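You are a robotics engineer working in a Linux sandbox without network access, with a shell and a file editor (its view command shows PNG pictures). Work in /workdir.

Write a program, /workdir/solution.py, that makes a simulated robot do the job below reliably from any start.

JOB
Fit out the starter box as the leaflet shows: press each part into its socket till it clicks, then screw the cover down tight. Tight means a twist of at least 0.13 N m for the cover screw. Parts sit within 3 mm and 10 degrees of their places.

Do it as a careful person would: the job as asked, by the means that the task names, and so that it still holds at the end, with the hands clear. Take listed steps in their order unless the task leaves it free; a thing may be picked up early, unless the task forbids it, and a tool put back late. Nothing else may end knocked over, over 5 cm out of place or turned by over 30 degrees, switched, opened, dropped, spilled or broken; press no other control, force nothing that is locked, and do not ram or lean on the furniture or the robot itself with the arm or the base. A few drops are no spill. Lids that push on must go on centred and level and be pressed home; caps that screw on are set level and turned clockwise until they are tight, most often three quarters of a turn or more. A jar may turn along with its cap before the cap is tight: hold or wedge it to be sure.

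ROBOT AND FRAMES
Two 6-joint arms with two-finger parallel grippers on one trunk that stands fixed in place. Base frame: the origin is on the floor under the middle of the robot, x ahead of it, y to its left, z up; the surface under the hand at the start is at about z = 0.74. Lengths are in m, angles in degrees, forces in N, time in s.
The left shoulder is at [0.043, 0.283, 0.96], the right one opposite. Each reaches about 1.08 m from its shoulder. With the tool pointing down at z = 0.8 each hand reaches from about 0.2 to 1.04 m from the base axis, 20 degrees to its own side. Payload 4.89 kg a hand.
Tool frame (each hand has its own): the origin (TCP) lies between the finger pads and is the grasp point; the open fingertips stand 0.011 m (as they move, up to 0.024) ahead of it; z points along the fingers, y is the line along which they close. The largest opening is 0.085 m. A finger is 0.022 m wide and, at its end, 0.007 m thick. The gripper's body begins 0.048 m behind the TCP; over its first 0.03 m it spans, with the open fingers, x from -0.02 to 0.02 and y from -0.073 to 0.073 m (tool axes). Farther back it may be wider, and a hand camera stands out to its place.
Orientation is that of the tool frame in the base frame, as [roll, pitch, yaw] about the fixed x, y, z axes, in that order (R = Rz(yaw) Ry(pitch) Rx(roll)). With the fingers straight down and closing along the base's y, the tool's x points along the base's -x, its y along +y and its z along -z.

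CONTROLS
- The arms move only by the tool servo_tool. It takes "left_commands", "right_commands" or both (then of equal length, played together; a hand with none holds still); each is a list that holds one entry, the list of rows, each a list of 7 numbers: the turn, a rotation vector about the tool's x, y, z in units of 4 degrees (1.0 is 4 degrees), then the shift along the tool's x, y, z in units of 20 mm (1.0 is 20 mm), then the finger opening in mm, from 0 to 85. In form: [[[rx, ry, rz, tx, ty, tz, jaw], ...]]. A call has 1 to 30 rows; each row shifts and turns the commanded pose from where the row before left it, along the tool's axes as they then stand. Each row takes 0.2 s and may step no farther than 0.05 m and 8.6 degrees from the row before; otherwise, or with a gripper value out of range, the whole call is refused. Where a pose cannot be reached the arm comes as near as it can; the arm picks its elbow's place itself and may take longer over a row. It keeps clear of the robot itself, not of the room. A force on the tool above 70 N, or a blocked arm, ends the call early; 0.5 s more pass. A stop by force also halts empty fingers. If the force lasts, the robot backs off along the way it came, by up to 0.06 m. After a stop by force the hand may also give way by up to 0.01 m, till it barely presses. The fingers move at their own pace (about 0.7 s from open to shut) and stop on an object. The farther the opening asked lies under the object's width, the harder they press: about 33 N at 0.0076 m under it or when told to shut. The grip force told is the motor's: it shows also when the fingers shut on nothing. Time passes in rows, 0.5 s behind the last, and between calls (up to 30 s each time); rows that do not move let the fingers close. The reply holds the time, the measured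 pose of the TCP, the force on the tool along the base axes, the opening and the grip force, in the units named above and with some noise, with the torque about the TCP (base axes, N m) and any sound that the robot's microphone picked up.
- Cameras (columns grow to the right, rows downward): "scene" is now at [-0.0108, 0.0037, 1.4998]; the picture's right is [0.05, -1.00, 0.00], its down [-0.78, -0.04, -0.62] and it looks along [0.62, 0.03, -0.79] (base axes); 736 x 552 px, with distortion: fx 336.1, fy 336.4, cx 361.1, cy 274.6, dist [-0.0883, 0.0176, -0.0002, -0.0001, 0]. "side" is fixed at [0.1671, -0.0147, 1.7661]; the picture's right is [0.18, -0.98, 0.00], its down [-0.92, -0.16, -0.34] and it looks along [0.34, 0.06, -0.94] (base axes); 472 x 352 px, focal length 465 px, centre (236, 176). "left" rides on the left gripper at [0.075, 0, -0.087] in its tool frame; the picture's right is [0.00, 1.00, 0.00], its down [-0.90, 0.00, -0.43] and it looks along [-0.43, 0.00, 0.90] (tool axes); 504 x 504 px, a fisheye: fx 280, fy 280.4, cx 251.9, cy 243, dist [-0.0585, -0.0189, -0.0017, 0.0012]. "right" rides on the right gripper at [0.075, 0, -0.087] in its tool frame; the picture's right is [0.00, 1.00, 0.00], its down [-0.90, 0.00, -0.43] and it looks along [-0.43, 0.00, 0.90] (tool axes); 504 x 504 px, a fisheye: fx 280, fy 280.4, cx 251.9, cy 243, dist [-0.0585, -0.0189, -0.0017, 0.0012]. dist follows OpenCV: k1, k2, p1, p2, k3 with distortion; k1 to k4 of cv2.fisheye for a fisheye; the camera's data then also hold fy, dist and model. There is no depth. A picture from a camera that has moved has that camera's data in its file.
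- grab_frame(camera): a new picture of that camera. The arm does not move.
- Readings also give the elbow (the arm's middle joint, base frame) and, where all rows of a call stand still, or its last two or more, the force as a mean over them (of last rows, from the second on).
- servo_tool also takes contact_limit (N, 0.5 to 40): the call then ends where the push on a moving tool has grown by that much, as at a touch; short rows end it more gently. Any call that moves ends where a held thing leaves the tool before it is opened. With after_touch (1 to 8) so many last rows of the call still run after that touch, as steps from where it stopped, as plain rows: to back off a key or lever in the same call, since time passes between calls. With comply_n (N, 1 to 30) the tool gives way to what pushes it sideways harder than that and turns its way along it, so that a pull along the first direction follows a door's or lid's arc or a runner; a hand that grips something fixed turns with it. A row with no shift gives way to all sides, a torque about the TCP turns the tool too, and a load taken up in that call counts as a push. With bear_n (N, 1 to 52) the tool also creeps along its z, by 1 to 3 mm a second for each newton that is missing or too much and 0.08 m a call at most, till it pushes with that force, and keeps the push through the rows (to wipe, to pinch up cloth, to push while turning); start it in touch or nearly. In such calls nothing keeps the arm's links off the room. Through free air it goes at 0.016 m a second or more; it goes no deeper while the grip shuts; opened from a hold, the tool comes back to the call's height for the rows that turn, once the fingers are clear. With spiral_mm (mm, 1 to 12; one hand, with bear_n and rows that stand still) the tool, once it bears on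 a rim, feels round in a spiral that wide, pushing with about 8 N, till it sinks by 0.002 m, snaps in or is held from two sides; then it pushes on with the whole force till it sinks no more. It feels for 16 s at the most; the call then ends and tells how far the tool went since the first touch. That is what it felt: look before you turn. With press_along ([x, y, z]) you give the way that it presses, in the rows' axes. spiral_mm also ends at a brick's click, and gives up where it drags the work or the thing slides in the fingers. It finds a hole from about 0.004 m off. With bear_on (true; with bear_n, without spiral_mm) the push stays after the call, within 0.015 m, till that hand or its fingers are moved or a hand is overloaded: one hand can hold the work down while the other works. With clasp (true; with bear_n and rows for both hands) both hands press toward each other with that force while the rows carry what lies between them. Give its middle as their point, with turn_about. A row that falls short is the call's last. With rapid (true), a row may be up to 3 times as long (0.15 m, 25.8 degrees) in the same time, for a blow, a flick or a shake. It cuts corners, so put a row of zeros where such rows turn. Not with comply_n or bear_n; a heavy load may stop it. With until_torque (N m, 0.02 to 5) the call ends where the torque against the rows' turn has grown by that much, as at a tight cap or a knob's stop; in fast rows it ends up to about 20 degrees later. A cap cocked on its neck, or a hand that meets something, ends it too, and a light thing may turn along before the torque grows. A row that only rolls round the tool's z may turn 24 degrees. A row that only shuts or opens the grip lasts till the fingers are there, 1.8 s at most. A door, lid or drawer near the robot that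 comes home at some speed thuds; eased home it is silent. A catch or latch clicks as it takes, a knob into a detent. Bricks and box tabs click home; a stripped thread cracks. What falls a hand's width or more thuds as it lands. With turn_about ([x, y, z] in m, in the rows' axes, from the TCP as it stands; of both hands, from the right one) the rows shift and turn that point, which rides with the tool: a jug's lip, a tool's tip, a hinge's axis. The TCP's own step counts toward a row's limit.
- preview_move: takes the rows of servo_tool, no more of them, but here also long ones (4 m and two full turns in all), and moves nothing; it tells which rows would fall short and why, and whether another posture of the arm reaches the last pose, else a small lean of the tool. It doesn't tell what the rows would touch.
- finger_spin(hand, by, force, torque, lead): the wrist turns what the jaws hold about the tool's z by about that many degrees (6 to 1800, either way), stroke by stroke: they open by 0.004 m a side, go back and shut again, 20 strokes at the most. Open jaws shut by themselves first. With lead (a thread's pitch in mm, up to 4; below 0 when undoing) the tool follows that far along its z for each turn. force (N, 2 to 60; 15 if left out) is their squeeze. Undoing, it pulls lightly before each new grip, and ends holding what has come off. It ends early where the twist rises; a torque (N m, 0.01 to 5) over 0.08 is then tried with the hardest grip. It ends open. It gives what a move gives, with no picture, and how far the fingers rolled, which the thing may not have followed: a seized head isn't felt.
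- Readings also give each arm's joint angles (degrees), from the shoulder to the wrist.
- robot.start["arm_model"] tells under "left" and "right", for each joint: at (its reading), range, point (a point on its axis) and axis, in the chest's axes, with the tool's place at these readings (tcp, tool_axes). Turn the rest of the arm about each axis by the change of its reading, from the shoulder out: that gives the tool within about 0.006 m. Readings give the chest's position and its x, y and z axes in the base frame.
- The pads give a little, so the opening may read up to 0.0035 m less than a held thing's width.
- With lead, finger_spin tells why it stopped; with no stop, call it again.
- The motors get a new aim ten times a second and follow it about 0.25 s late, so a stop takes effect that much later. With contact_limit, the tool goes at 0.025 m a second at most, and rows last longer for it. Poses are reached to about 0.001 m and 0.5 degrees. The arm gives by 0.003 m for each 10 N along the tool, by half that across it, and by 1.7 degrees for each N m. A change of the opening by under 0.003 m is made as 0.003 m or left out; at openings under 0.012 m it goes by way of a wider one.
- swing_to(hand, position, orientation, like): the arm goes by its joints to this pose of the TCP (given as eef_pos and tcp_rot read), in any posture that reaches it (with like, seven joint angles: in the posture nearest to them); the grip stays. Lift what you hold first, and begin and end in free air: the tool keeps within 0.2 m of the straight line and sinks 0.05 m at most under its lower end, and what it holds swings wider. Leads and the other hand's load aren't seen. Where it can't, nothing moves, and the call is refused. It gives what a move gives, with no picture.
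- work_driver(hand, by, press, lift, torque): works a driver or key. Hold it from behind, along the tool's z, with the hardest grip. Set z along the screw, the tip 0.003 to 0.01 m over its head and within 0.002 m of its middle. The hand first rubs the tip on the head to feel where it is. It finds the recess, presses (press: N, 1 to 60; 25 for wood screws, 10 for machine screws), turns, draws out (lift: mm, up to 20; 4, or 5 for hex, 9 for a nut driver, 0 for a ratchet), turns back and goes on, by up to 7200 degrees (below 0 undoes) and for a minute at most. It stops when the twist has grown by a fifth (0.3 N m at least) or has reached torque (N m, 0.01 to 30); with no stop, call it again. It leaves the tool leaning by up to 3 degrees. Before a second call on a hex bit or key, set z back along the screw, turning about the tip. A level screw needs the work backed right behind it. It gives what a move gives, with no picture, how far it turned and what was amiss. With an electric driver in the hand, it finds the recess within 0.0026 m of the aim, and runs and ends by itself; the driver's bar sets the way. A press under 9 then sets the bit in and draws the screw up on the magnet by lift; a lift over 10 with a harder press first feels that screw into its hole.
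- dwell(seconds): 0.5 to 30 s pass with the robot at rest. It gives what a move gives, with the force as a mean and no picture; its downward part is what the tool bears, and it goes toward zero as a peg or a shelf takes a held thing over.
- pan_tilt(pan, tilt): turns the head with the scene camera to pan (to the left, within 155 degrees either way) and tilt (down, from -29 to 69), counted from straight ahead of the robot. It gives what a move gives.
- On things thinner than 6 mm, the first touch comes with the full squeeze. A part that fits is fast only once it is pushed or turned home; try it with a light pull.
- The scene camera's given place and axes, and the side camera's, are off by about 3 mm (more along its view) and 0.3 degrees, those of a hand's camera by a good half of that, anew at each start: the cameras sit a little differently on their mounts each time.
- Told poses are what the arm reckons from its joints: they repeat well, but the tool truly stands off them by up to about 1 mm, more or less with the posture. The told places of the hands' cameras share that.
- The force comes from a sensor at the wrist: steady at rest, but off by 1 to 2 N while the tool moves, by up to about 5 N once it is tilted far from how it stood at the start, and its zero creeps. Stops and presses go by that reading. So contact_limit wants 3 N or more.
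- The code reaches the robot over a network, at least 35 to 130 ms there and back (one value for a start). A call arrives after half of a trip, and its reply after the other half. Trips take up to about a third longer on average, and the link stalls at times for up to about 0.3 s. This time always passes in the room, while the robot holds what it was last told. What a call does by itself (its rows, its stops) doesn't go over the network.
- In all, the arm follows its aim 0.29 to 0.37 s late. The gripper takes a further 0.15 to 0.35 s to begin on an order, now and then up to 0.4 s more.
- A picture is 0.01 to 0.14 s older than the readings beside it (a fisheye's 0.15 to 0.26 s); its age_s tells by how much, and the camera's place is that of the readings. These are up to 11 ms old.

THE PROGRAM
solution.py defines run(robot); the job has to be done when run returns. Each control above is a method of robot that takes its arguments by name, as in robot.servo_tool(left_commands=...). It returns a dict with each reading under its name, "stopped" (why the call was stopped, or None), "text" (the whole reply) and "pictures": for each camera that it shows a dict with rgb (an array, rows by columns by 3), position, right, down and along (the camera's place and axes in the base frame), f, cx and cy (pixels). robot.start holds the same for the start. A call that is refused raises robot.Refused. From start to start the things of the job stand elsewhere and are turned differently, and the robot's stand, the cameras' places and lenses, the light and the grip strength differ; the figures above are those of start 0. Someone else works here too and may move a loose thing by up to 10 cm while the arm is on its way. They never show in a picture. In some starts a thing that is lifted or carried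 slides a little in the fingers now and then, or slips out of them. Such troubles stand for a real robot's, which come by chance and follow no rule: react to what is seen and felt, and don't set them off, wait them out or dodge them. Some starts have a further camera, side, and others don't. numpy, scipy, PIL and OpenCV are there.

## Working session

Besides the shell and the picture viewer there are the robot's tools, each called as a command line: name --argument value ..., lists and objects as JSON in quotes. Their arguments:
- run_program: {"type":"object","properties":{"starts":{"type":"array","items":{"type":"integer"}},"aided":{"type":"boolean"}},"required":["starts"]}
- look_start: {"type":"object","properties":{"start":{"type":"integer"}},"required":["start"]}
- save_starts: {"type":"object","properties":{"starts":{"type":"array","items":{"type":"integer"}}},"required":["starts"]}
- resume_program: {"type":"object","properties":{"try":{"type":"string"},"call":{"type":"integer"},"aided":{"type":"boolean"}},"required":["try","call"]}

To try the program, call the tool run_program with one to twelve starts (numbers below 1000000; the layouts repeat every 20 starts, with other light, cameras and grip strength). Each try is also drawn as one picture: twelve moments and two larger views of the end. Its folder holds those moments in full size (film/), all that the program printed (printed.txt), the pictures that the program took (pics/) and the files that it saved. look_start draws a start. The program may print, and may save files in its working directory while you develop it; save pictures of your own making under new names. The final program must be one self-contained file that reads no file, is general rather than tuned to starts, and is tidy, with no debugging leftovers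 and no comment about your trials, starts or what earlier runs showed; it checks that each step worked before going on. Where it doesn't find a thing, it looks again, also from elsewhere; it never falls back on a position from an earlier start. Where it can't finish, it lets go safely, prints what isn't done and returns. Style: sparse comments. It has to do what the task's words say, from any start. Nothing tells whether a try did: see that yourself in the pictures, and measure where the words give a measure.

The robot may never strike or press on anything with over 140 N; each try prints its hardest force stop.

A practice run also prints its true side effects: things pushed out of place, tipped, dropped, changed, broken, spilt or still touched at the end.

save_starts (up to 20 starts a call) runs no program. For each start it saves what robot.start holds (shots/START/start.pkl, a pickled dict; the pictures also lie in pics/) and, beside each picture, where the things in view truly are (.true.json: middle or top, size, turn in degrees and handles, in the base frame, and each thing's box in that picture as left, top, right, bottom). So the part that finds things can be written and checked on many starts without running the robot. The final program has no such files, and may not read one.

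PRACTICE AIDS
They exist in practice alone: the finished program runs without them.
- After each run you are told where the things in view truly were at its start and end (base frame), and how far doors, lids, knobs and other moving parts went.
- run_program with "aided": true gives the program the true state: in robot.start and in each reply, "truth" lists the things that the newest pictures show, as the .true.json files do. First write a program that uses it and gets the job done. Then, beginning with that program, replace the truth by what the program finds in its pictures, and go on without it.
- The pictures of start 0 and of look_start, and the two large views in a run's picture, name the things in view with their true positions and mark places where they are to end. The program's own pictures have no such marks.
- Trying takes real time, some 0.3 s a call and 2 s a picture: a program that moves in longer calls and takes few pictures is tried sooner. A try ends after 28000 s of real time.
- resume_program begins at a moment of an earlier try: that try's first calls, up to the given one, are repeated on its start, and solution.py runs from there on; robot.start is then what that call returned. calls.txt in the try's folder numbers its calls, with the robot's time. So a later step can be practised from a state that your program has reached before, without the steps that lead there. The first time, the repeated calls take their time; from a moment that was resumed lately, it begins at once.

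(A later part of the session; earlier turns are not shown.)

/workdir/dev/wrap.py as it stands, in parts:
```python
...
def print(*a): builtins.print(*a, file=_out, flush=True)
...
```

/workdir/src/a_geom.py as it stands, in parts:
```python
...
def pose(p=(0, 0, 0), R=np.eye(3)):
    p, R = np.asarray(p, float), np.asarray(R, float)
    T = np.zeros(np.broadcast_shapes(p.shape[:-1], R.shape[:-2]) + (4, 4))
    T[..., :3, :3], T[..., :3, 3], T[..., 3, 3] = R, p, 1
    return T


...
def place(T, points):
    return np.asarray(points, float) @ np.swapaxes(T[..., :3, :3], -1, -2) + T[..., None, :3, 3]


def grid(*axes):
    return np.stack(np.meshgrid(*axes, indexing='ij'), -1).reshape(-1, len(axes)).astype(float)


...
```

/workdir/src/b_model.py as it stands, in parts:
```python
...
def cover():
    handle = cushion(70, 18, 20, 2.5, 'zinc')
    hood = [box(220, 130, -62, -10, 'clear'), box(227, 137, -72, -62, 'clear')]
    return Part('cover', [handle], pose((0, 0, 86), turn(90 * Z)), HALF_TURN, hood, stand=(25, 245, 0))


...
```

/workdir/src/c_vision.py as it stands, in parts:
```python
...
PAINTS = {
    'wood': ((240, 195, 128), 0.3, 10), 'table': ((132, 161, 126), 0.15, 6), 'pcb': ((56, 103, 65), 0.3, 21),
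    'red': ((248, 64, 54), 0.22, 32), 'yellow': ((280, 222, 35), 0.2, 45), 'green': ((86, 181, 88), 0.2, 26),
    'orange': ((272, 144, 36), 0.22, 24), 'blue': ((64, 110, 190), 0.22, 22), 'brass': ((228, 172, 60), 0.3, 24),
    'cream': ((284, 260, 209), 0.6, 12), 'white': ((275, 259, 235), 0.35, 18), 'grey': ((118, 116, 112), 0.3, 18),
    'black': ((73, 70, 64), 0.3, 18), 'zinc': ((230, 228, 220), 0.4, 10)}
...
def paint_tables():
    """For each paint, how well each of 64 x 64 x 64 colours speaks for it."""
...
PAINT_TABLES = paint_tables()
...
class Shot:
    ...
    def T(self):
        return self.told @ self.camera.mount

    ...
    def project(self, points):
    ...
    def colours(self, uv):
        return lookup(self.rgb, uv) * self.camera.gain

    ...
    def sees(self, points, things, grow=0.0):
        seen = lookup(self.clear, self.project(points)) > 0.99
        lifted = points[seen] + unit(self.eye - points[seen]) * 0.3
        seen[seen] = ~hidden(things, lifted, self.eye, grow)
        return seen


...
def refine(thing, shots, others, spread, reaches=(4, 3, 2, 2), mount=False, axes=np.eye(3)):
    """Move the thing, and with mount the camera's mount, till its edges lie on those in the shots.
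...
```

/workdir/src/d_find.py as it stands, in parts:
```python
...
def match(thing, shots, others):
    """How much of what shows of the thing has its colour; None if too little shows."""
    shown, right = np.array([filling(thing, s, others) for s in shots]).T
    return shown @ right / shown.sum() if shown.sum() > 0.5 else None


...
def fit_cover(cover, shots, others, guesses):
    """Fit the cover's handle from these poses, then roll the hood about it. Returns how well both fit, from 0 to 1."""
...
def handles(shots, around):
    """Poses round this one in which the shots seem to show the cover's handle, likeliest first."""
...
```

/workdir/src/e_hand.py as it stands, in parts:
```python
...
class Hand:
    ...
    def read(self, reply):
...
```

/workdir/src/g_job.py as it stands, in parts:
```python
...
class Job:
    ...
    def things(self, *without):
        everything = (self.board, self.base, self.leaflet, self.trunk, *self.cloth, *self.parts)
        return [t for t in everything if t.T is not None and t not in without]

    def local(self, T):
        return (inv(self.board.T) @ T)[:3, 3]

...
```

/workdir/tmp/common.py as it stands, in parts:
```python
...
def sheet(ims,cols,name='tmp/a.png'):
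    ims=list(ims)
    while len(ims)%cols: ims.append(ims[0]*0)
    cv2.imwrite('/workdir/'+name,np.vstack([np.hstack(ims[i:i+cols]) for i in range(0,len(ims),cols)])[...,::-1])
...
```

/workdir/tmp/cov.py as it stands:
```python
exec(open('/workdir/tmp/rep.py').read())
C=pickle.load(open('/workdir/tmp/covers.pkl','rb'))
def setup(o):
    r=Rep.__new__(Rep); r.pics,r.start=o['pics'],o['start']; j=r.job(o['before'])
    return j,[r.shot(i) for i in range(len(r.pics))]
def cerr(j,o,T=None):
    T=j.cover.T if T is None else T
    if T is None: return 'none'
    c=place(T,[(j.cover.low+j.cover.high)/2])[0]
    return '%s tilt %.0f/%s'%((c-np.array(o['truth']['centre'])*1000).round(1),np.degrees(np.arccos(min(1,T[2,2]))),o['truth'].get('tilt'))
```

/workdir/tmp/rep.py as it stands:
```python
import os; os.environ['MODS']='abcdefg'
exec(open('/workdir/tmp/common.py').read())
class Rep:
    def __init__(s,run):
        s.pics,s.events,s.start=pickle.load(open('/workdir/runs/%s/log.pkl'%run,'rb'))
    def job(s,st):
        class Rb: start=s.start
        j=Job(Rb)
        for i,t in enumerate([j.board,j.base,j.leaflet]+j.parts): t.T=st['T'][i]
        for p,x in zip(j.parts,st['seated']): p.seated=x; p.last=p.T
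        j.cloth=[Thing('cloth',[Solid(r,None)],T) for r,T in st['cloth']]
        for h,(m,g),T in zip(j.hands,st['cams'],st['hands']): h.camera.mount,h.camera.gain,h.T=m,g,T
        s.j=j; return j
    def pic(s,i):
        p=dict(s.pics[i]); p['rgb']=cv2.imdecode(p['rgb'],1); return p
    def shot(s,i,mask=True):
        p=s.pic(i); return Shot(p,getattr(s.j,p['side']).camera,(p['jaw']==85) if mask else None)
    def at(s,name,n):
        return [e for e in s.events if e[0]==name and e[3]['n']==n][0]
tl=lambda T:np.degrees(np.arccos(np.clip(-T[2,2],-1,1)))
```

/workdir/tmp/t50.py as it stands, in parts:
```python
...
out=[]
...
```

run_program --starts '[29,30,31,32,35]' --aided true

```text
start 29: the program ran to its end; ended at 2180 s after 747 calls; force stops 0; side effects: none; picture: runs/033_start29/film.png
truly, at the start (base frame, m): starter cover middle [0.62, 0.29, 0.798], turned 0.0 degrees; start capacitor middle [0.77, -0.314, 0.757], turned -76.0 degrees; air switch middle [0.632, -0.332, 0.755], turned -154.0 degrees; start relay middle [0.717, -0.051, 0.768], turned -66.0 degrees; surge module middle [0.638, -0.174, 0.766], turned 96.0 degrees; overload breaker middle [0.719, -0.012, 0.765], turned -174.0 degrees; red jumper middle [0.485, -0.057, 0.747], turned 166.0 degrees; yellow jumper middle [0.527, -0.236, 0.764], turned 112.0 degrees; green jumper middle [0.478, -0.168, 0.747], turned 101.0 degrees; cartridge fuse middle [0.62, -0.217, 0.768], turned 0.0 degrees; cartridge fuse middle [0.62, -0.271, 0.768], turned 0.0 degrees; cover screw middle [0.548, 0.192, 0.772], turned -90.0 degrees; cover screw middle [0.548, -0.11, 0.772], turned -90.0 degrees; shop towel middle [0.696, -0.482, 0.756], its own corners [[0.722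, -0.504, 0.741], [0.756, -0.415, 0.772], [0.716, -0.375, 0.741], [0.597, -0.589, 0.741]], 27% lying open; starter base middle [0.595, 0.045, 0.793], turned -90.0 degrees; starter kit board middle [0.62, 0.045, 0.755], turned -90.0 degrees
truly, at the end (base frame, m): starter cover middle [0.595, 0.045, 0.812], turned -90.0 degrees; start capacitor middle [0.625, 0.109, 0.795], turned 165.0 degrees; air switch middle [0.619, 0.055, 0.784], turned -89.0 degrees; start relay middle [0.623, 0.007, 0.787], turned -90.0 degrees; surge module middle [0.625, -0.028, 0.79], turned 90.0 degrees; overload breaker middle [0.562, -0.032, 0.788], turned 90.0 degrees; red jumper middle [0.561, 0.055, 0.781], turned 90.0 degrees; yellow jumper middle [0.561, 0.027, 0.781], turned -90.0 degrees; green jumper middle [0.561, -0.001, 0.781], turned 90.0 degrees; cartridge fuse middle [0.551, 0.103, 0.78], turned 90.0 degrees; cartridge fuse middle [0.58, 0.103, 0.78], turned -90.0 degrees; cover screw middle [0.595, 0.143, 0.834], turned -115.0 degrees; cover screw middle [0.595, -0.053, 0.834], turned -36.0 degrees; crumpled work shirt middle [0.679, 0.532, 0.786], its own corners (two of the hem, then the upper outer ends) [[0.636, 0.434, 0.742], [0.654, 0.465, 0.741], [0.718, 0.435, 0.771], [0.704, 0.436, 0.744]], the middle of its top edge [0.7, 0.59, 0.819], 13% lying open; shop towel middle [0.696, -0.482, 0.756], its own corners [[0.722, -0.504, 0.741], [0.756, -0.415, 0.772], [0.716, -0.375, 0.741], [0.597, -0.589, 0.741]], 27% lying open
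seated xxxxxxxxxxxxx

start 30: the program ran to its end; ended at 2223 s after 758 calls; force stops 0; side effects: none; picture: runs/033_start30/film.png
truly, at the start (base frame, m): starter cover middle [0.57, 0.29, 0.798], turned 0.0 degrees; start capacitor middle [0.713, -0.305, 0.757], turned 6.0 degrees; air switch middle [0.648, -0.113, 0.771], turned -45.0 degrees; start relay middle [0.627, -0.353, 0.756], turned -74.0 degrees; surge module middle [0.577, -0.337, 0.749], turned 73.0 degrees; overload breaker middle [0.72, -0.236, 0.748], turned -7.0 degrees; red jumper middle [0.479, -0.163, 0.764], turned 82.0 degrees; yellow jumper middle [0.46, -0.224, 0.764], turned 63.0 degrees; green jumper middle [0.425, -0.121, 0.747], turned 5.0 degrees; cartridge fuse middle [0.57, -0.217, 0.768], turned 0.0 degrees; cartridge fuse middle [0.57, -0.271, 0.768], turned 0.0 degrees; cover screw middle [0.498, 0.192, 0.772], turned -90.0 degrees; cover screw middle [0.498, -0.11, 0.772], turned -90.0 degrees; starter base middle [0.545, 0.045, 0.793], turned -90.0 degrees; starter kit board middle [0.57, 0.045, 0.755], turned -90.0 degrees; shop towel middle [0.646, -0.482, 0.756], its own corners [[0.672, -0.504, 0.741], [0.706, -0.415, 0.772], [0.666, -0.375, 0.741], [0.547, -0.589, 0.741]], 27% lying open
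truly, at the end (base frame, m): starter cover middle [0.545, 0.046, 0.812], turned 90.0 degrees; start capacitor middle [0.575, 0.109, 0.795], turned 81.0 degrees; air switch middle [0.569, 0.055, 0.784], turned -90.0 degrees; start relay middle [0.573, 0.007, 0.787], turned -90.0 degrees; surge module middle [0.575, -0.029, 0.79], turned -91.0 degrees; overload breaker middle [0.512, -0.032, 0.788], turned 90.0 degrees; red jumper middle [0.511, 0.055, 0.781], turned 90.0 degrees; yellow jumper middle [0.511, 0.027, 0.781], turned -90.0 degrees; green jumper middle [0.511, -0.001, 0.781], turned 91.0 degrees; cartridge fuse middle [0.501, 0.103, 0.78], turned 90.0 degrees; cartridge fuse middle [0.53, 0.103, 0.78], turned 90.0 degrees; cover screw middle [0.545, 0.143, 0.834], turned -171.0 degrees; cover screw middle [0.545, -0.053, 0.834], turned 42.0 degrees; crumpled work shirt middle [0.629, 0.532, 0.786], its own corners (two of the hem, then the upper outer ends) [[0.586, 0.434, 0.742], [0.604, 0.465, 0.741], [0.668, 0.435, 0.771], [0.654, 0.436, 0.744]], the middle of its top edge [0.65, 0.59, 0.819], 13% lying open; shop towel middle [0.646, -0.482, 0.756], its own corners [[0.672, -0.504, 0.741], [0.706, -0.415, 0.772], [0.666, -0.375, 0.741], [0.547, -0.589, 0.741]], 27% lying open
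seated xxxxxxxxxxxxx

start 31: the program ran to its end; ended at 2591 s after 884 calls; force stops 0; side effects: none; picture: runs/033_start31/film.png
truly, at the start (base frame, m): starter cover middle [0.57, 0.29, 0.798], turned 0.0 degrees; start capacitor middle [0.666, -0.046, 0.774], turned -167.0 degrees; air switch middle [0.642, -0.11, 0.771], turned 17.0 degrees; start relay middle [0.685, -0.252, 0.768], turned 19.0 degrees; surge module middle [0.665, 0.046, 0.766], turned 122.0 degrees; overload breaker middle [0.636, -0.188, 0.765], turned -173.0 degrees; red jumper middle [0.436, -0.231, 0.747], turned 105.0 degrees; yellow jumper middle [0.413, -0.125, 0.747], turned 61.0 degrees; green jumper middle [0.515, -0.315, 0.752], turned -104.0 degrees; cartridge fuse middle [0.57, -0.217, 0.768], turned 0.0 degrees; cartridge fuse middle [0.57, -0.271, 0.768], turned 0.0 degrees; cover screw middle [0.498, 0.192, 0.772], turned -90.0 degrees; cover screw middle [0.498, -0.11, 0.772], turned -90.0 degrees; starter base middle [0.545, 0.045, 0.793], turned -90.0 degrees; starter kit board middle [0.57, 0.045, 0.755], turned -90.0 degrees; starter box leaflet middle [0.854, 0.07, 0.873], turned -88.0 degrees
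truly, at the end (base frame, m): starter cover middle [0.546, 0.045, 0.812], turned 90.0 degrees; start capacitor middle [0.575, 0.109, 0.795], turned 121.0 degrees; air switch middle [0.57, 0.055, 0.784], turned -89.0 degrees; start relay middle [0.574, 0.007, 0.787], turned -90.0 degrees; surge module middle [0.575, -0.029, 0.79], turned 90.0 degrees; overload breaker middle [0.512, -0.032, 0.788], turned 90.0 degrees; red jumper middle [0.511, 0.055, 0.781], turned 90.0 degrees; yellow jumper middle [0.511, 0.027, 0.781], turned 90.0 degrees; green jumper middle [0.511, -0.001, 0.781], turned -91.0 degrees; cartridge fuse middle [0.501, 0.103, 0.78], turned -90.0 degrees; cartridge fuse middle [0.53, 0.103, 0.78], turned 90.0 degrees; cover screw middle [0.545, 0.143, 0.834], turned 105.0 degrees; cover screw middle [0.545, -0.053, 0.834], turned -145.0 degrees; crumpled work shirt middle [0.629, 0.532, 0.786], its own corners (two of the hem, then the upper outer ends) [[0.586, 0.433, 0.742], [0.605, 0.465, 0.741], [0.669, 0.435, 0.771], [0.655, 0.436, 0.744]], the middle of its top edge [0.65, 0.59, 0.819], 13% lying open; shop towel middle [0.646, -0.483, 0.756], its own corners [[0.672, -0.504, 0.741], [0.706, -0.416, 0.772], [0.666, -0.375, 0.741], [0.547, -0.589, 0.741]], 27% lying open
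seated xxxxxxxxxxxxx

start 32: the program ran to its end; ended at 3043 s after 1005 calls; force stops 0; side effects: none; picture: runs/033_start32/film.png
truly, at the start (base frame, m): starter cover middle [0.57, 0.19, 0.798], turned 0.0 degrees; start capacitor middle [0.64, -0.215, 0.783], turned -90.0 degrees; air switch middle [0.662, -0.292, 0.771], turned -92.0 degrees; start relay middle [0.712, -0.339, 0.751], turned -170.0 degrees; surge module middle [0.722, -0.4, 0.749], turned -118.0 degrees; overload breaker middle [0.564, -0.289, 0.765], turned -171.0 degrees; red jumper middle [0.476, -0.288, 0.764], turned 106.0 degrees; yellow jumper middle [0.409, -0.173, 0.747], turned -139.0 degrees; green jumper middle [0.4, -0.309, 0.747], turned 137.0 degrees; cartridge fuse middle [0.57, -0.317, 0.768], turned 0.0 degrees; cartridge fuse middle [0.57, -0.371, 0.768], turned 0.0 degrees; cover screw middle [0.498, 0.092, 0.772], turned -90.0 degrees; cover screw middle [0.498, -0.21, 0.772], turned -90.0 degrees; starter base middle [0.545, -0.055, 0.793], turned -90.0 degrees; starter kit board middle [0.57, -0.055, 0.755], turned -90.0 degrees; starter box leaflet middle [0.847, -0.043, 0.873], turned -86.0 degrees
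truly, at the end (base frame, m): starter cover middle [0.546, -0.055, 0.812], turned -90.0 degrees; start capacitor middle [0.575, 0.009, 0.795], turned 125.0 degrees; air switch middle [0.569, -0.045, 0.784], turned -90.0 degrees; start relay middle [0.573, -0.093, 0.787], turned -90.0 degrees; surge module middle [0.575, -0.129, 0.79], turned 90.0 degrees; overload breaker middle [0.512, -0.132, 0.788], turned 90.0 degrees; red jumper middle [0.511, -0.045, 0.781], turned -90.0 degrees; yellow jumper middle [0.511, -0.073, 0.781], turned 90.0 degrees; green jumper middle [0.511, -0.101, 0.781], turned 90.0 degrees; cartridge fuse middle [0.501, 0.003, 0.78], turned -89.0 degrees; cartridge fuse middle [0.53, 0.003, 0.78], turned 90.0 degrees; cover screw middle [0.545, 0.043, 0.834], turned 81.0 degrees; cover screw middle [0.545, -0.153, 0.834], turned 173.0 degrees; crumpled work shirt middle [0.629, 0.432, 0.786], its own corners (two of the hem, then the upper outer ends) [[0.586, 0.334, 0.742], [0.605, 0.365, 0.741], [0.668, 0.335, 0.771], [0.654, 0.336, 0.744]], the middle of its top edge [0.65, 0.49, 0.819], 13% lying open; shop towel middle [0.646, -0.582, 0.756], its own corners [[0.672, -0.604, 0.741], [0.706, -0.515, 0.772], [0.666, -0.475, 0.741], [0.548, -0.689, 0.741]], 27% lying open
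seated xxxxxxxxxxxxx

start 35: the program ran to its end; ended at 2602 s after 905 calls; force stops 0; side effects: none; picture: runs/033_start35/film.png
truly, at the start (base frame, m): starter cover middle [0.62, 0.24, 0.798], turned 0.0 degrees; start capacitor middle [0.688, -0.237, 0.774], turned -166.0 degrees; air switch middle [0.655, -0.392, 0.755], turned 89.0 degrees; start relay middle [0.682, -0.289, 0.768], turned -76.0 degrees; surge module middle [0.754, -0.348, 0.758], turned -3.0 degrees; overload breaker middle [0.701, -0.109, 0.765], turned 156.0 degrees; red jumper middle [0.456, -0.35, 0.747], turned -41.0 degrees; yellow jumper middle [0.486, -0.26, 0.747], turned 101.0 degrees; green jumper middle [0.56, -0.203, 0.764], turned -82.0 degrees; cartridge fuse middle [0.62, -0.267, 0.768], turned 0.0 degrees; cartridge fuse middle [0.62, -0.321, 0.768], turned 0.0 degrees; cover screw middle [0.548, 0.142, 0.772], turned -90.0 degrees; cover screw middle [0.548, -0.16, 0.772], turned -90.0 degrees; starter base middle [0.595, -0.005, 0.793], turned -90.0 degrees; shop towel middle [0.696, -0.533, 0.756], its own corners [[0.722, -0.554, 0.741], [0.756, -0.466, 0.772], [0.716, -0.425, 0.741], [0.597, -0.639, 0.741]], 27% lying open; starter kit board middle [0.62, -0.005, 0.755], turned -90.0 degrees
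truly, at the end (base frame, m): starter cover middle [0.595, -0.005, 0.812], turned 90.0 degrees; start capacitor middle [0.624, 0.059, 0.795], turned -151.0 degrees; air switch middle [0.618, 0.006, 0.784], turned -89.0 degrees; start relay middle [0.623, -0.042, 0.788], turned -89.0 degrees; surge module middle [0.624, -0.078, 0.79], turned 90.0 degrees; overload breaker middle [0.561, -0.082, 0.788], turned -89.0 degrees; red jumper middle [0.56, 0.005, 0.781], turned 90.0 degrees; yellow jumper middle [0.56, -0.023, 0.781], turned 90.0 degrees; green jumper middle [0.56, -0.051, 0.781], turned 90.0 degrees; cartridge fuse middle [0.55, 0.053, 0.78], turned 90.0 degrees; cartridge fuse middle [0.579, 0.053, 0.78], turned 90.0 degrees; cover screw middle [0.594, 0.093, 0.834], turned -28.0 degrees; cover screw middle [0.594, -0.103, 0.834], turned -164.0 degrees; crumpled work shirt middle [0.679, 0.482, 0.786], its own corners (two of the hem, then the upper outer ends) [[0.636, 0.383, 0.742], [0.655, 0.415, 0.741], [0.719, 0.385, 0.771], [0.705, 0.386, 0.744]], the middle of its top edge [0.7, 0.54, 0.819], 13% lying open
seated xxxxxxxxxxxxx
```

```bash
cd /workdir; cat tmp/sum.sh; bash tmp/sum.sh 033
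```

```text
for d in runs/$1_start*; do echo "== $d"; grep -n -E "^[a-zA-Z]|NOT SEATED|  weak|False" $d/log.txt | grep -v "All parts are in" | cut -c1-${2:-150} | head -n ${3:-12}; done
== runs/033_start29
== runs/033_start30
121:surge module: it slipped out of the fingers
== runs/033_start31
2:  t71 #8 identify cover n4 False q0.27 ev0.00 none (20s)
48:yellow jumper: it slipped out of the fingers
119:SLID relay [-1.5  0.3 -9.7] 8.8
120:relay: it has shifted in the fingers
137:SLID surge module [ 0.   1.7 -4.9] 4.8
144:  weak capacitor 0.33 [29.9 63.  37.3] up[0. 0. 1.] err[ 0.6 -0.2  0.1] tilt 0/0
146:  t1764 #154 identify cover n4 False q0.22 ev0.00 none (16s)
147:  t1803 #158 identify cover n4 False q0.15 ev0.00 none (19s)
148:  t1842 #162 identify cover n4 False q0.10 ev0.00 none (18s)
149:  t1878 #165 identify cover n3 False q0.11 ev0.00 none (14s)
150:  t1917 #170 identify cover n4 False q0.26 ev0.00 none (19s)
== runs/033_start32
36:  t544 #47 identify yellow jumper n4 False q0.07 ev0.00 none (1s)
110:surge module: it slipped out of the fingers
147:screw: it slipped out of the fingers
148:  t1966 #158 identify screw n4 False q0.20 ev0.00 none (10s)
149:  t1998 #162 identify screw n4 False q0.00 ev0.00 none (10s)
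151:  t2054 #170 identify screw n4 False q0.16 ev0.00 none (1s)
152:  t2071 #174 identify screw n4 False q0.24 ev0.00 none (11s)
153:  t2103 #178 identify screw n4 False q0.10 ev0.00 none (11s)
155:  t2160 #186 identify screw n4 False q0.11 ev0.00 none (1s)
156:  t2175 #190 identify screw n4 False q0.14 ev0.00 none (11s)
157:  t2207 #194 identify screw n4 False q0.07 ev0.00 none (10s)
158:  t2239 #198 identify screw n4 False q0.17 ev0.00 none (7s)
== runs/033_start35
6:  weak air switch 0.28 [  53.3 -387.3   -3.5] up[ 0. -0.  1.] err[-7.5 -5.6 -1.3] tilt 1/0
17:  weak air switch 0.24 [  53.3 -387.3   -3.5] up[ 0. -0.  1.] err[-7.5 -5.6 -1.3] tilt 1/0
91:  t1121 #96 install NOT SEATED (21s)
106:  t1357 #115 install NOT SEATED (20s)
119:capacitor: it slipped out of the fingers
137:relay: it slipped out of the fingers
```

```bash
cd /workdir && head -4 runs/033_start31/log.txt | cut -c1-200; sed -n 143,162p runs/033_start31/log.txt | cut -c1-200; echo; sed -n 140,185p runs/033_start32/log.txt | cut -c1-200
```

```text
  t26 #4 find_base [545.4  45.3 757. ] mount [ 1.7 -0.5 -4.1] [array([545.,  45., 793.])] (29s)
  t71 #8 identify cover n4 False q0.27 ev0.00 none (20s)
  t114 #12 find_base [545.9  45.8 757.7] mount [ 0.3  2.2 -4.7] [array([545.,  45., 793.])] (30s)
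  t177 #20 survey lost ['cover'] cloth [array([  82.3, -529. ,  -17. ])] (118s)
  t1733 #150 follow_base [ 0.1 -0.8 -0.8] tilt 0.2 | [] (4s)
  weak capacitor 0.33 [29.9 63.  37.3] up[0. 0. 1.] err[ 0.6 -0.2  0.1] tilt 0/0
  t1733 #150 inspect  (16s)
  t1764 #154 identify cover n4 False q0.22 ev0.00 none (16s)
  t1803 #158 identify cover n4 False q0.15 ev0.00 none (19s)
  t1842 #162 identify cover n4 False q0.10 ev0.00 none (18s)
  t1878 #165 identify cover n3 False q0.11 ev0.00 none (14s)
  t1917 #170 identify cover n4 False q0.26 ev0.00 none (19s)
  t1957 #175 identify cover n4 True q0.36 ev0.00 [ 25.6 244.6  70.6] up[-0.  0.  1.] err[ 1.   0.6 -0.7] tilt 0/0 (19s)
  t1994 #179 identify cover n4 True q0.46 ev0.00 [ 25.2 244.7  70.1] up[-0.  0.  1.] err[ 0.6  0.6 -1.1] tilt 0/0 (2s)
  t1994 #179 choose w18 merit 12.5 tilt 0>0 up[ 0. -0.  1.] hold[ 0.  0. -9.] room 6.0 6.0 (0s)
  t2014 #180 grip left w18.0 (0s)
      t2036 l [ 0.3 -0.8 98.9] F[ 0.1  0.2 -2.2] w18.0 | stopped in row 3 (left hand): TOUCH; the commanded pose now  | 
  t2036 #180 bring_in high -1.0 (0s)
  t2039 #180 install  (0s)
  t2064 #184 identify cover n4 True q0.59 ev0.00 [ 0.9 -0.2 85.4] up[ 0. -0.  1.] err[0.8 0.7 0.1] tilt 0/0 (3s)
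  t2093 #188 identify screw n4 True q0.47 ev0.00 [-47.  146.5  21.4] up[-0. -0.  1.] err[ 0.7  0.3 -0.4] tilt 0/0 (1s)
  t2093 #188 choose w21 merit 10.3 tilt 0>0 up[-0.  0.  1.] hold[ 0.  0. -9.] room 5.5 4.5 (0s)
  t2108 #189 grip left w22.0 (0s)
  t2119 #190 follow_base [ 0.1 -0.8 -0.8] tilt 0.2 | ['[ 39.8  75.4 179.7] up[-0.  0.  1.] err[-0.4  0.2 -1.1] tilt 0/0'] (0s)

      t1859 l [ -0.8  98.9 101.6] F[ 2.8 -2.   0.3] w32.4 | the twist at the wrist rose to the torque asked for | 
  t1891 #149 identify screw n4 True q0.51 ev-2.00 [-1.  98.8 84.6] up[ 0. -0.  1.] err[-0.3 -0.3  0.1] tilt 0/0 (1s)
  t1891 #149 install SEATED (2s)
  t1920 #153 identify screw n4 True q0.55 ev0.00 [ -46.5 -155.1   22.7] up[-0. -0.  1.] err[ 0.5 -0.1  0.2] tilt 0/0 (1s)
  t1920 #153 choose w21 merit 10.3 tilt 0>0 up[-0.  0.  1.] hold[ 0.  0. -9.] room 5.2 5.9 (1s)
  t1940 #154 grip right w21.9 (0s)
      t1950 r [   2.7 -143.6  195.7] F[-0.5  0.  -0.1] w0.0 | stopped in row 6 (right hand): the held thing left the tool; | thud
screw: it slipped out of the fingers
  t1966 #158 identify screw n4 False q0.20 ev0.00 none (10s)
  t1998 #162 identify screw n4 False q0.00 ev0.00 none (10s)
  t2029 #166 identify screw n4 True q0.07 ev-0.05 [  54.8 -124.4   58. ] up[ 0.8 -0.1  0.7] err[  58.3 -219.2  -24. ] tilt 49/0 (7s)
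  t2054 #170 identify screw n4 False q0.16 ev0.00 none (1s)
  t2071 #174 identify screw n4 False q0.24 ev0.00 none (11s)
  t2103 #178 identify screw n4 False q0.10 ev0.00 none (11s)
  t2135 #182 identify screw n4 True q0.12 ev0.86 [  50.7 -125.3   35. ] up[0.5 0.7 0.5] err[  50.9 -231.   -45.7] tilt 60/0 (6s)
  t2160 #186 identify screw n4 False q0.11 ev0.00 none (1s)
  t2175 #190 identify screw n4 False q0.14 ev0.00 none (11s)
  t2207 #194 identify screw n4 False q0.07 ev0.00 none (10s)
  t2239 #198 identify screw n4 False q0.17 ev0.00 none (7s)
  t2265 #201 identify screw n3 False q0.21 ev0.00 none (9s)
  t2295 #205 identify screw n4 False q0.24 ev0.00 none (8s)
  t2325 #209 identify screw n4 False q0.12 ev0.00 none (8s)
  t2343 #211 identify screw n2 False q0.00 ev0.00 none (1s)
  t2366 #215 identify screw n4 False q0.21 ev0.00 none (11s)
  t2399 #219 identify screw n4 False q0.15 ev0.00 none (10s)
  t2430 #223 identify screw n4 False q0.08 ev0.00 none (4s)
  t2453 #226 identify screw n3 False q0.21 ev0.00 none (8s)
  t2482 #230 identify screw n4 True q0.13 ev-0.02 [-113.6 -641.9   45. ] up[ 0.5 -0.3 -0.8] err[ 194.  -676.    57.1] tilt 145/90 (6s)
  t2501 #232 identify screw n2 False q0.11 ev0.00 none (1s)
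  t2518 #236 identify screw n4 True q0.18 ev-0.41 [  56.7 -100.2   88. ] up[-0.8 -0.6  0. ] err[  64.4 -199.6   11. ] tilt 90/0 (11s)
  t2547 #240 identify screw n4 False q0.07 ev0.00 none (1s)
  t2562 #244 identify screw n4 False q0.07 ev0.00 none (8s)
  t2592 #248 identify screw n4 False q0.10 ev0.00 none (9s)
  t2623 #252 identify screw n4 False q0.00 ev0.00 none (3s)
  t2645 #255 identify screw n3 False q0.00 ev0.00 none (5s)
  t2672 #259 identify screw n4 False q0.09 ev0.00 none (4s)
  t2698 #263 identify screw n4 False q0.14 ev0.00 none (5s)
  t2724 #267 identify screw n4 True q0.55 ev-0.24 [-303.4   32.9   -6.7] up[-0.7  0.7  0. ] err[ 0.3 -1.1 -0.7] tilt 90/90 (2s)
  t2744 #269 identify screw n2 True q0.60 ev-0.26 [-303.1   33.4   -5.9] up[ 0.7 -0.7  0. ] err[ 0.9 -1.   0.1] tilt 90/90 (1s)
  t2744 #269 choose w21 merit 8.2 tilt 45>45 up[ 0. -0.  1.] hold[-0.   0.  -4.2] room 3.4 2.8 (0s)
  t2760 #269 grip right w21.9 (0s)
  t2770 #270 follow_base [0.3 0.1 0.1] tilt 0.1 | ['[ 33.9 -98.5 210.8] up[ 0. -0.  1.] err[ 0.1 -0.7  1.3] tilt 0/1'] (0s)
      t2781 r [-15.8 -99.1 105.4] F[ 1.3 -1.9  0.6] w21.6 | stopped in row 11 (right hand): TOUCH; the commanded pose no | 
  t2781 #270 bring_in high 1.9 (1s)
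  t2802 #270 install  (1s)
  t2822 #274 identify screw n4 True q0.57 ev-2.36 [  0.8 -98.6  89.4] up[-0.  0.  1.] err[-0.  -0.7 -0.1] tilt 0/0 (1s)
```

```bash
cd /workdir && cat > tmp/t56.py <<'E'
exec(open('/workdir/tmp/rep.py').read())
r=Rep('033_start31'); e=r.at('identify',8); j=r.job(e[2])
print(j.left.camera.gain,j.left.camera.mount[:3,3])
sheet([r.pic(i)['rgb'] for i in range(4,8)],2)
E
python tmp/t56.py
```

```text
[1.75 1.64 1.4 ] [ 1.65 -0.53 -4.08]
```

View /workdir/tmp/a.png

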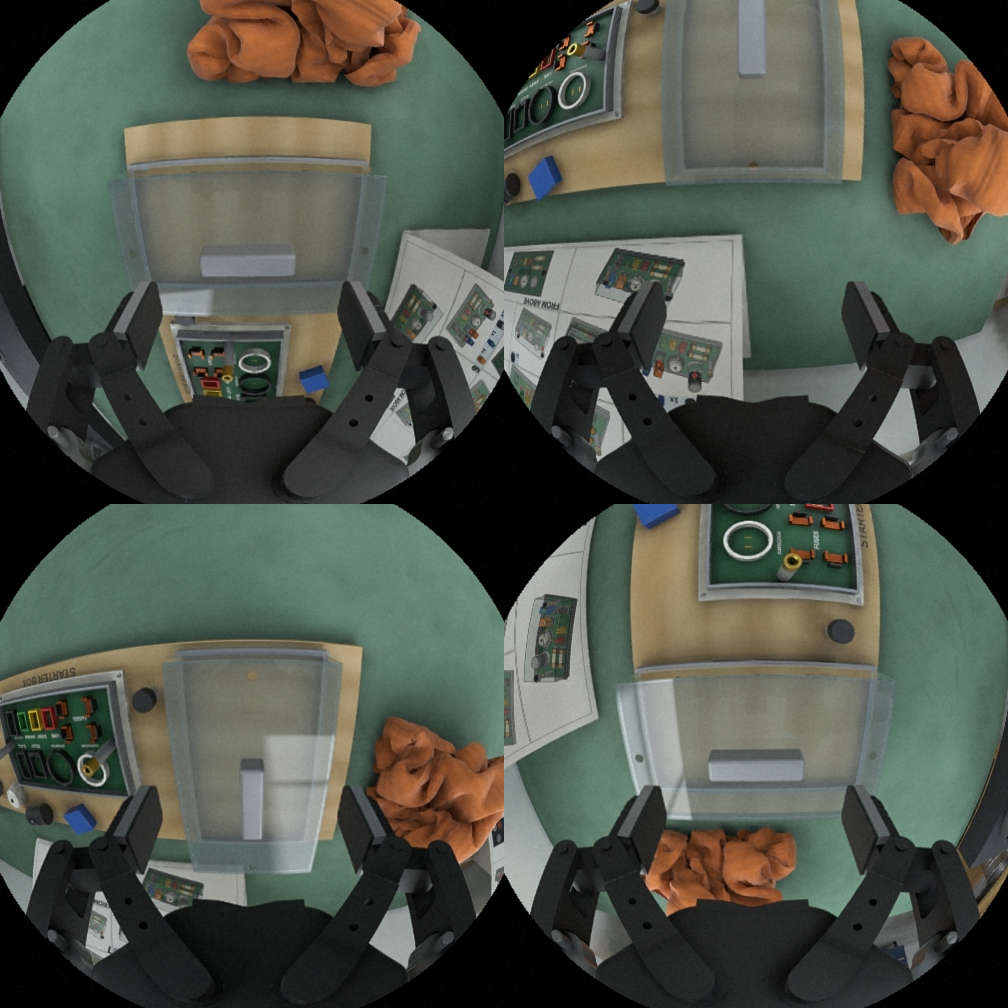

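```bash
cd /workdir && cat > tmp/t56.py <<'E'
exec(open('/workdir/tmp/rep.py').read())
r=Rep('033_start31')
for n in (8,154,175,179):
    e=r.at('identify',n); j=r.job(e[2]); shots=[r.shot(i) for i in range(n-4,n)]
    cv=j.cover; others=j.things(cv); h=cv.body
    h.T=j.board.T@pose((25,245,71.5))
    s=refine(h,shots,[],[4,4,4,3,5,3],(7,5,3,2,2)); m=match(h,shots,[])
    cv.T=h.T; s2=refine(cv,shots,others,[.3,.3,.3,2,2,.5],(4,3,2))
    print(n,j.local(h.T),'%.2f %.2f %.2f q %.2f'%(s,m,s2,np.sqrt(s*m*s2)),[ (sh.colours(sh.project(place(h.T,[(0,0,10)])))[0]).round() for sh in shots])
    if n<179:
        P=handles(shots,j.board.T@pose((25,245,72))); d=np.linalg.norm(P[:,:3,3]-h.T[:3,3],axis=1); print('   ',np.flatnonzero(d<14),d[d<14].round())
        print('   ',fit_cover(cv,shots,others,P),j.local(cv.T))
E
python tmp/t56.py
```

```text
8 [ 24.23 244.97  71.24] 0.61 0.47 0.56 q 0.40 [array([218., 215., 192.], dtype=float32), array([241., 241., 215.], dtype=float32), array([256., 251., 220.], dtype=float32), array([254., 252., 222.], dtype=float32)]
    [0] [1.]
    0.26759520083558175 [-82.36 227.22  40.68]
154 [ 25.1  244.64  70.07] 0.57 0.45 0.55 q 0.37 [array([243., 241., 212.], dtype=float32), array([240., 238., 214.], dtype=float32), array([260., 254., 221.], dtype=float32), array([230., 228., 202.], dtype=float32)]
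    [0 4] [2. 5.]
    0.24315783766204718 [-80.82 270.19  39.6 ]
175 [ 25.42 244.07  71.52] 0.65 0.42 0.47 q 0.36 [array([255., 254., 224.], dtype=float32), array([0., 0., 0.], dtype=float32), array([281., 278., 244.], dtype=float32), array([234., 233., 205.], dtype=float32)]
    [0 1] [1. 3.]
    0.20879510674735488 [-79.25 226.67  34.06]
179 [ 25.01 244.6   70.53] 0.69 0.58 0.54 q 0.46 [array([240., 239., 215.], dtype=float32), array([306., 300., 260.], dtype=float32), array([213., 211., 186.], dtype=float32), array([260., 258., 226.], dtype=float32)]
```

```bash
cd /workdir && ls tmp/*.py | tr '\n' ' '; grep -l covers.pkl tmp/*.py; cat $(grep -l "dump.*covers.pkl" tmp/*.py)
```

```text
tmp/cap.py tmp/col.py tmp/common.py tmp/cov.py tmp/drop.py tmp/e1.py tmp/e2.py tmp/exp_head.py tmp/f36.py tmp/gt.py tmp/h.py tmp/h2.py tmp/hook.py tmp/mc.py tmp/reg.py tmp/rep.py tmp/sub.py tmp/t1.py tmp/t10.py tmp/t11.py tmp/t12.py tmp/t13.py tmp/t14.py tmp/t15.py tmp/t16.py tmp/t17.py tmp/t18.py tmp/t19.py tmp/t2.py tmp/t20.py tmp/t21.py tmp/t22.py tmp/t23.py tmp/t24.py tmp/t25.py tmp/t26.py tmp/t27.py tmp/t28.py tmp/t29.py tmp/t3.py tmp/t30.py tmp/t31.py tmp/t32.py tmp/t33.py tmp/t34.py tmp/t35.py tmp/t36.py tmp/t37.py tmp/t38.py tmp/t39.py tmp/t4.py tmp/t40.py tmp/t41.py tmp/t42.py tmp/t43.py tmp/t44.py tmp/t45.py tmp/t46.py tmp/t47.py tmp/t48.py tmp/t49.py tmp/t5.py tmp/t50.py tmp/t51.py tmp/t52.py tmp/t53.py tmp/t54.py tmp/t55.py tmp/t56.py tmp/t6.py tmp/t7.py tmp/t8.py tmp/t9.py tmp/v.py tmp/cov.py
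tmp/t50.py
exec(open('/workdir/tmp/rep.py').read())
import glob
out=[]
for d in sorted(glob.glob('runs/01[3-6]*/log.pkl')+glob.glob('runs/02[1289]*/log.pkl')+glob.glob('runs/030*/log.pkl')):
    run=d.split('/')[1]; r=Rep(run); k=0; n0=0; truth=None
    for e in r.events:
        n1=e[3]['n']
        if e[0]=='identify' and e[1]==[10]:
            idx=list(range(max(n0,n1-4),n1))
            ts=[t for i in idx for t in (r.pics[i]['truth'] or []) if t['name']=='starter cover']
            truth=ts[0] if ts else truth
            wide=r.pics[idx[0]]['position'][2]>0.995 and all(abs(r.pics[i]['tool'][2,2]+1)<0.01 for i in idx) if idx else False
            k+=1
            if len(idx)>1 and (not run.startswith('030') or k<16 or e[3]['T'][13] is not None):
                out.append(dict(run=run,n=n1,wide=wide,before=e[2],after=e[3],pics=[{a:b for a,b in r.pics[i].items() if a!='truth'} for i in idx],truth=truth,start=r.start))
        n0=n1
pickle.dump(out,open('tmp/covers.pkl','wb')); print(len(out),sum(o['wide'] for o in out))
```

```bash
cd /workdir && sed -i "s#glob.glob('runs/030\*/log.pkl')#glob.glob('runs/03[013]*/log.pkl')#" tmp/t50.py && python tmp/t50.py && cat > tmp/t57.py <<'E'
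exec(open('/workdir/tmp/cov.py').read())
seen=set(); out=[]
for o in C:
    if o['run'] in seen or not o['wide']: continue
    seen.add(o['run']); j,shots=setup(o); cv=j.cover; h=cv.body
    if o['after']['T'][13] is None: h.T=j.board.T@pose((25,245,71.5))
    else: h.T=o['after']['T'][13]
    refine(h,shots,[],[4,4,4,3,5,3],(7,5,3,2,2))
    P=place(h.T,grid(np.arange(-28,29,4),[-4,0,4],[10]))
    c=np.vstack([s.colours(s.project(P[s.sees(P,[])])) for s in shots])
    print(o['run'],np.percentile(c,10,0).round(),np.median(c,0).round(),np.percentile(c,90,0).round(),'%.2f'%match(h,shots,[]))
    out.append((j,shots,h.T))
for paint in [((230,228,220),.4,10),((260,258,240),.35,12),((275,273,255),.35,12),((275,273,255),.45,12)]:
    PAINTS['zinc']=paint; PAINT_TABLES=paint_tables(); m=[]
    for j,shots,T in out:
        for s in shots: s.maps.clear()
        j.cover.body.T=T; m.append(match(j.cover.body,shots,[]))
        for s in shots: s.maps.clear()
    print(paint,np.percentile(m,[0,10,50,90]))
E
python tmp/t57.py
```

```text
166 78
013_start0 [184. 180. 174.] [193. 190. 182.] [208. 205. 199.] 0.94
013_start1 [191. 192. 182.] [202. 203. 194.] [213. 212. 200.] 0.95
013_start2 [186. 184. 174.] [197. 195. 186.] [209. 206. 195.] 0.95
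013_start3 [197. 194. 184.] [213. 210. 200.] [231. 226. 213.] 0.94
014_start4 [207. 204. 195.] [217. 213. 205.] [246. 241. 228.] 0.96
014_start5 [192. 191. 180.] [206. 204. 194.] [231. 229. 215.] 0.96
014_start6 [176. 175. 167.] [184. 183. 176.] [220. 217. 206.] 0.94
014_start7 [205. 201. 183.] [221. 218. 198.] [258. 254. 233.] 0.77
014_start8 [196. 195. 187.] [204. 203. 194.] [215. 212. 202.] 0.95
014_start9 [189. 191. 184.] [200. 202. 194.] [216. 217. 207.] 0.96
015_start11 [215. 213. 191.] [225. 223. 200.] [247. 246. 223.] 0.84
015_start12 [174. 173. 166.] [186. 184. 177.] [221. 218. 207.] 0.93
015_start13 [188. 184. 162.] [206. 201. 177.] [221. 217. 189.] 0.70
015_start15 [196. 193. 180.] [222. 217. 201.] [242. 237. 221.] 0.94
015_start16 [180. 178. 169.] [209. 207. 198.] [227. 223. 211.] 0.95
016_start10 [180. 178. 167.] [205. 202. 188.] [221. 220. 210.] 0.93
016_start13 [166. 163. 142.] [199. 195. 174.] [224. 220. 193.] 0.71
016_start14 [182. 180. 178.] [197. 195. 189.] [204. 201. 195.] 0.95
016_start15 [194. 191. 178.] [222. 217. 202.] [241. 237. 223.] 0.95
016_start17 [210. 204. 192.] [226. 219. 205.] [246. 239. 225.] 0.92
021_start0 [188. 184. 178.] [204. 200. 193.] [221. 216. 208.] 0.93
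021_start14 [178. 177. 173.] [195. 192. 187.] [201. 198. 192.] 0.95
021_start17 [209. 204. 192.] [226. 220. 207.] [246. 240. 226.] 0.94
021_start18 [188. 187. 183.] [200. 199. 197.] [228. 227. 220.] 0.95
021_start19 [196. 194. 190.] [209. 207. 204.] [225. 221. 217.] 0.97
022_start1 [187. 186. 179.] [201. 200. 193.] [214. 212. 202.] 0.94
022_start13 [190. 185. 163.] [206. 202. 179.] [222. 216. 191.] 0.73
022_start2 [187. 185. 175.] [199. 196. 188.] [212. 209. 197.] 0.96
022_start3 [199. 196. 187.] [213. 211. 202.] [231. 227. 214.] 0.95
022_start7 [205. 201. 184.] [222. 217. 198.] [257. 252. 231.] 0.78
028_start23 [194. 189. 173.] [205. 199. 182.] [220. 216. 201.] 0.91
028_start24 [193. 193. 181.] [220. 220. 206.] [230. 230. 215.] 0.96
028_start25 [197. 196. 184.] [210. 208. 197.] [247. 243. 227.] 0.95
028_start26 [190. 188. 182.] [199. 198. 192.] [219. 217. 209.] 0.93
028_start28 [194. 191. 182.] [204. 201. 194.] [217. 212. 202.] 0.95
029_start24 [187. 188. 174.] [209. 208. 194.] [259. 258. 239.] 0.96
030_start24 [201. 187. 133.] [283. 236. 159.] [306. 257. 179.] 0.00
031_start24 [193. 193. 182.] [202. 202. 189.] [254. 253. 234.] 0.94
033_start29 [185. 186. 176.] [204. 203. 195.] [229. 227. 212.] 0.95
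033_start30 [179. 176. 169.] [193. 191. 182.] [202. 199. 192.] 0.94
033_start31 [218. 214. 187.] [246. 244. 215.] [259. 256. 225.] 0.47
033_start32 [195. 196. 192.] [211. 210. 202.] [219. 219. 210.] 0.97
033_start35 [191. 191. 183.] [201. 199. 194.] [253. 250. 238.] 0.93
((230, 228, 220), 0.4, 10) [0.   0.74 0.94 0.96]
((260, 258, 240), 0.35, 12) [0.02 0.87 0.91 0.94]
((275, 273, 255), 0.35, 12) [0.02 0.86 0.91 0.93]
((275, 273, 255), 0.45, 12) [0.02 0.8  0.87 0.93]
```

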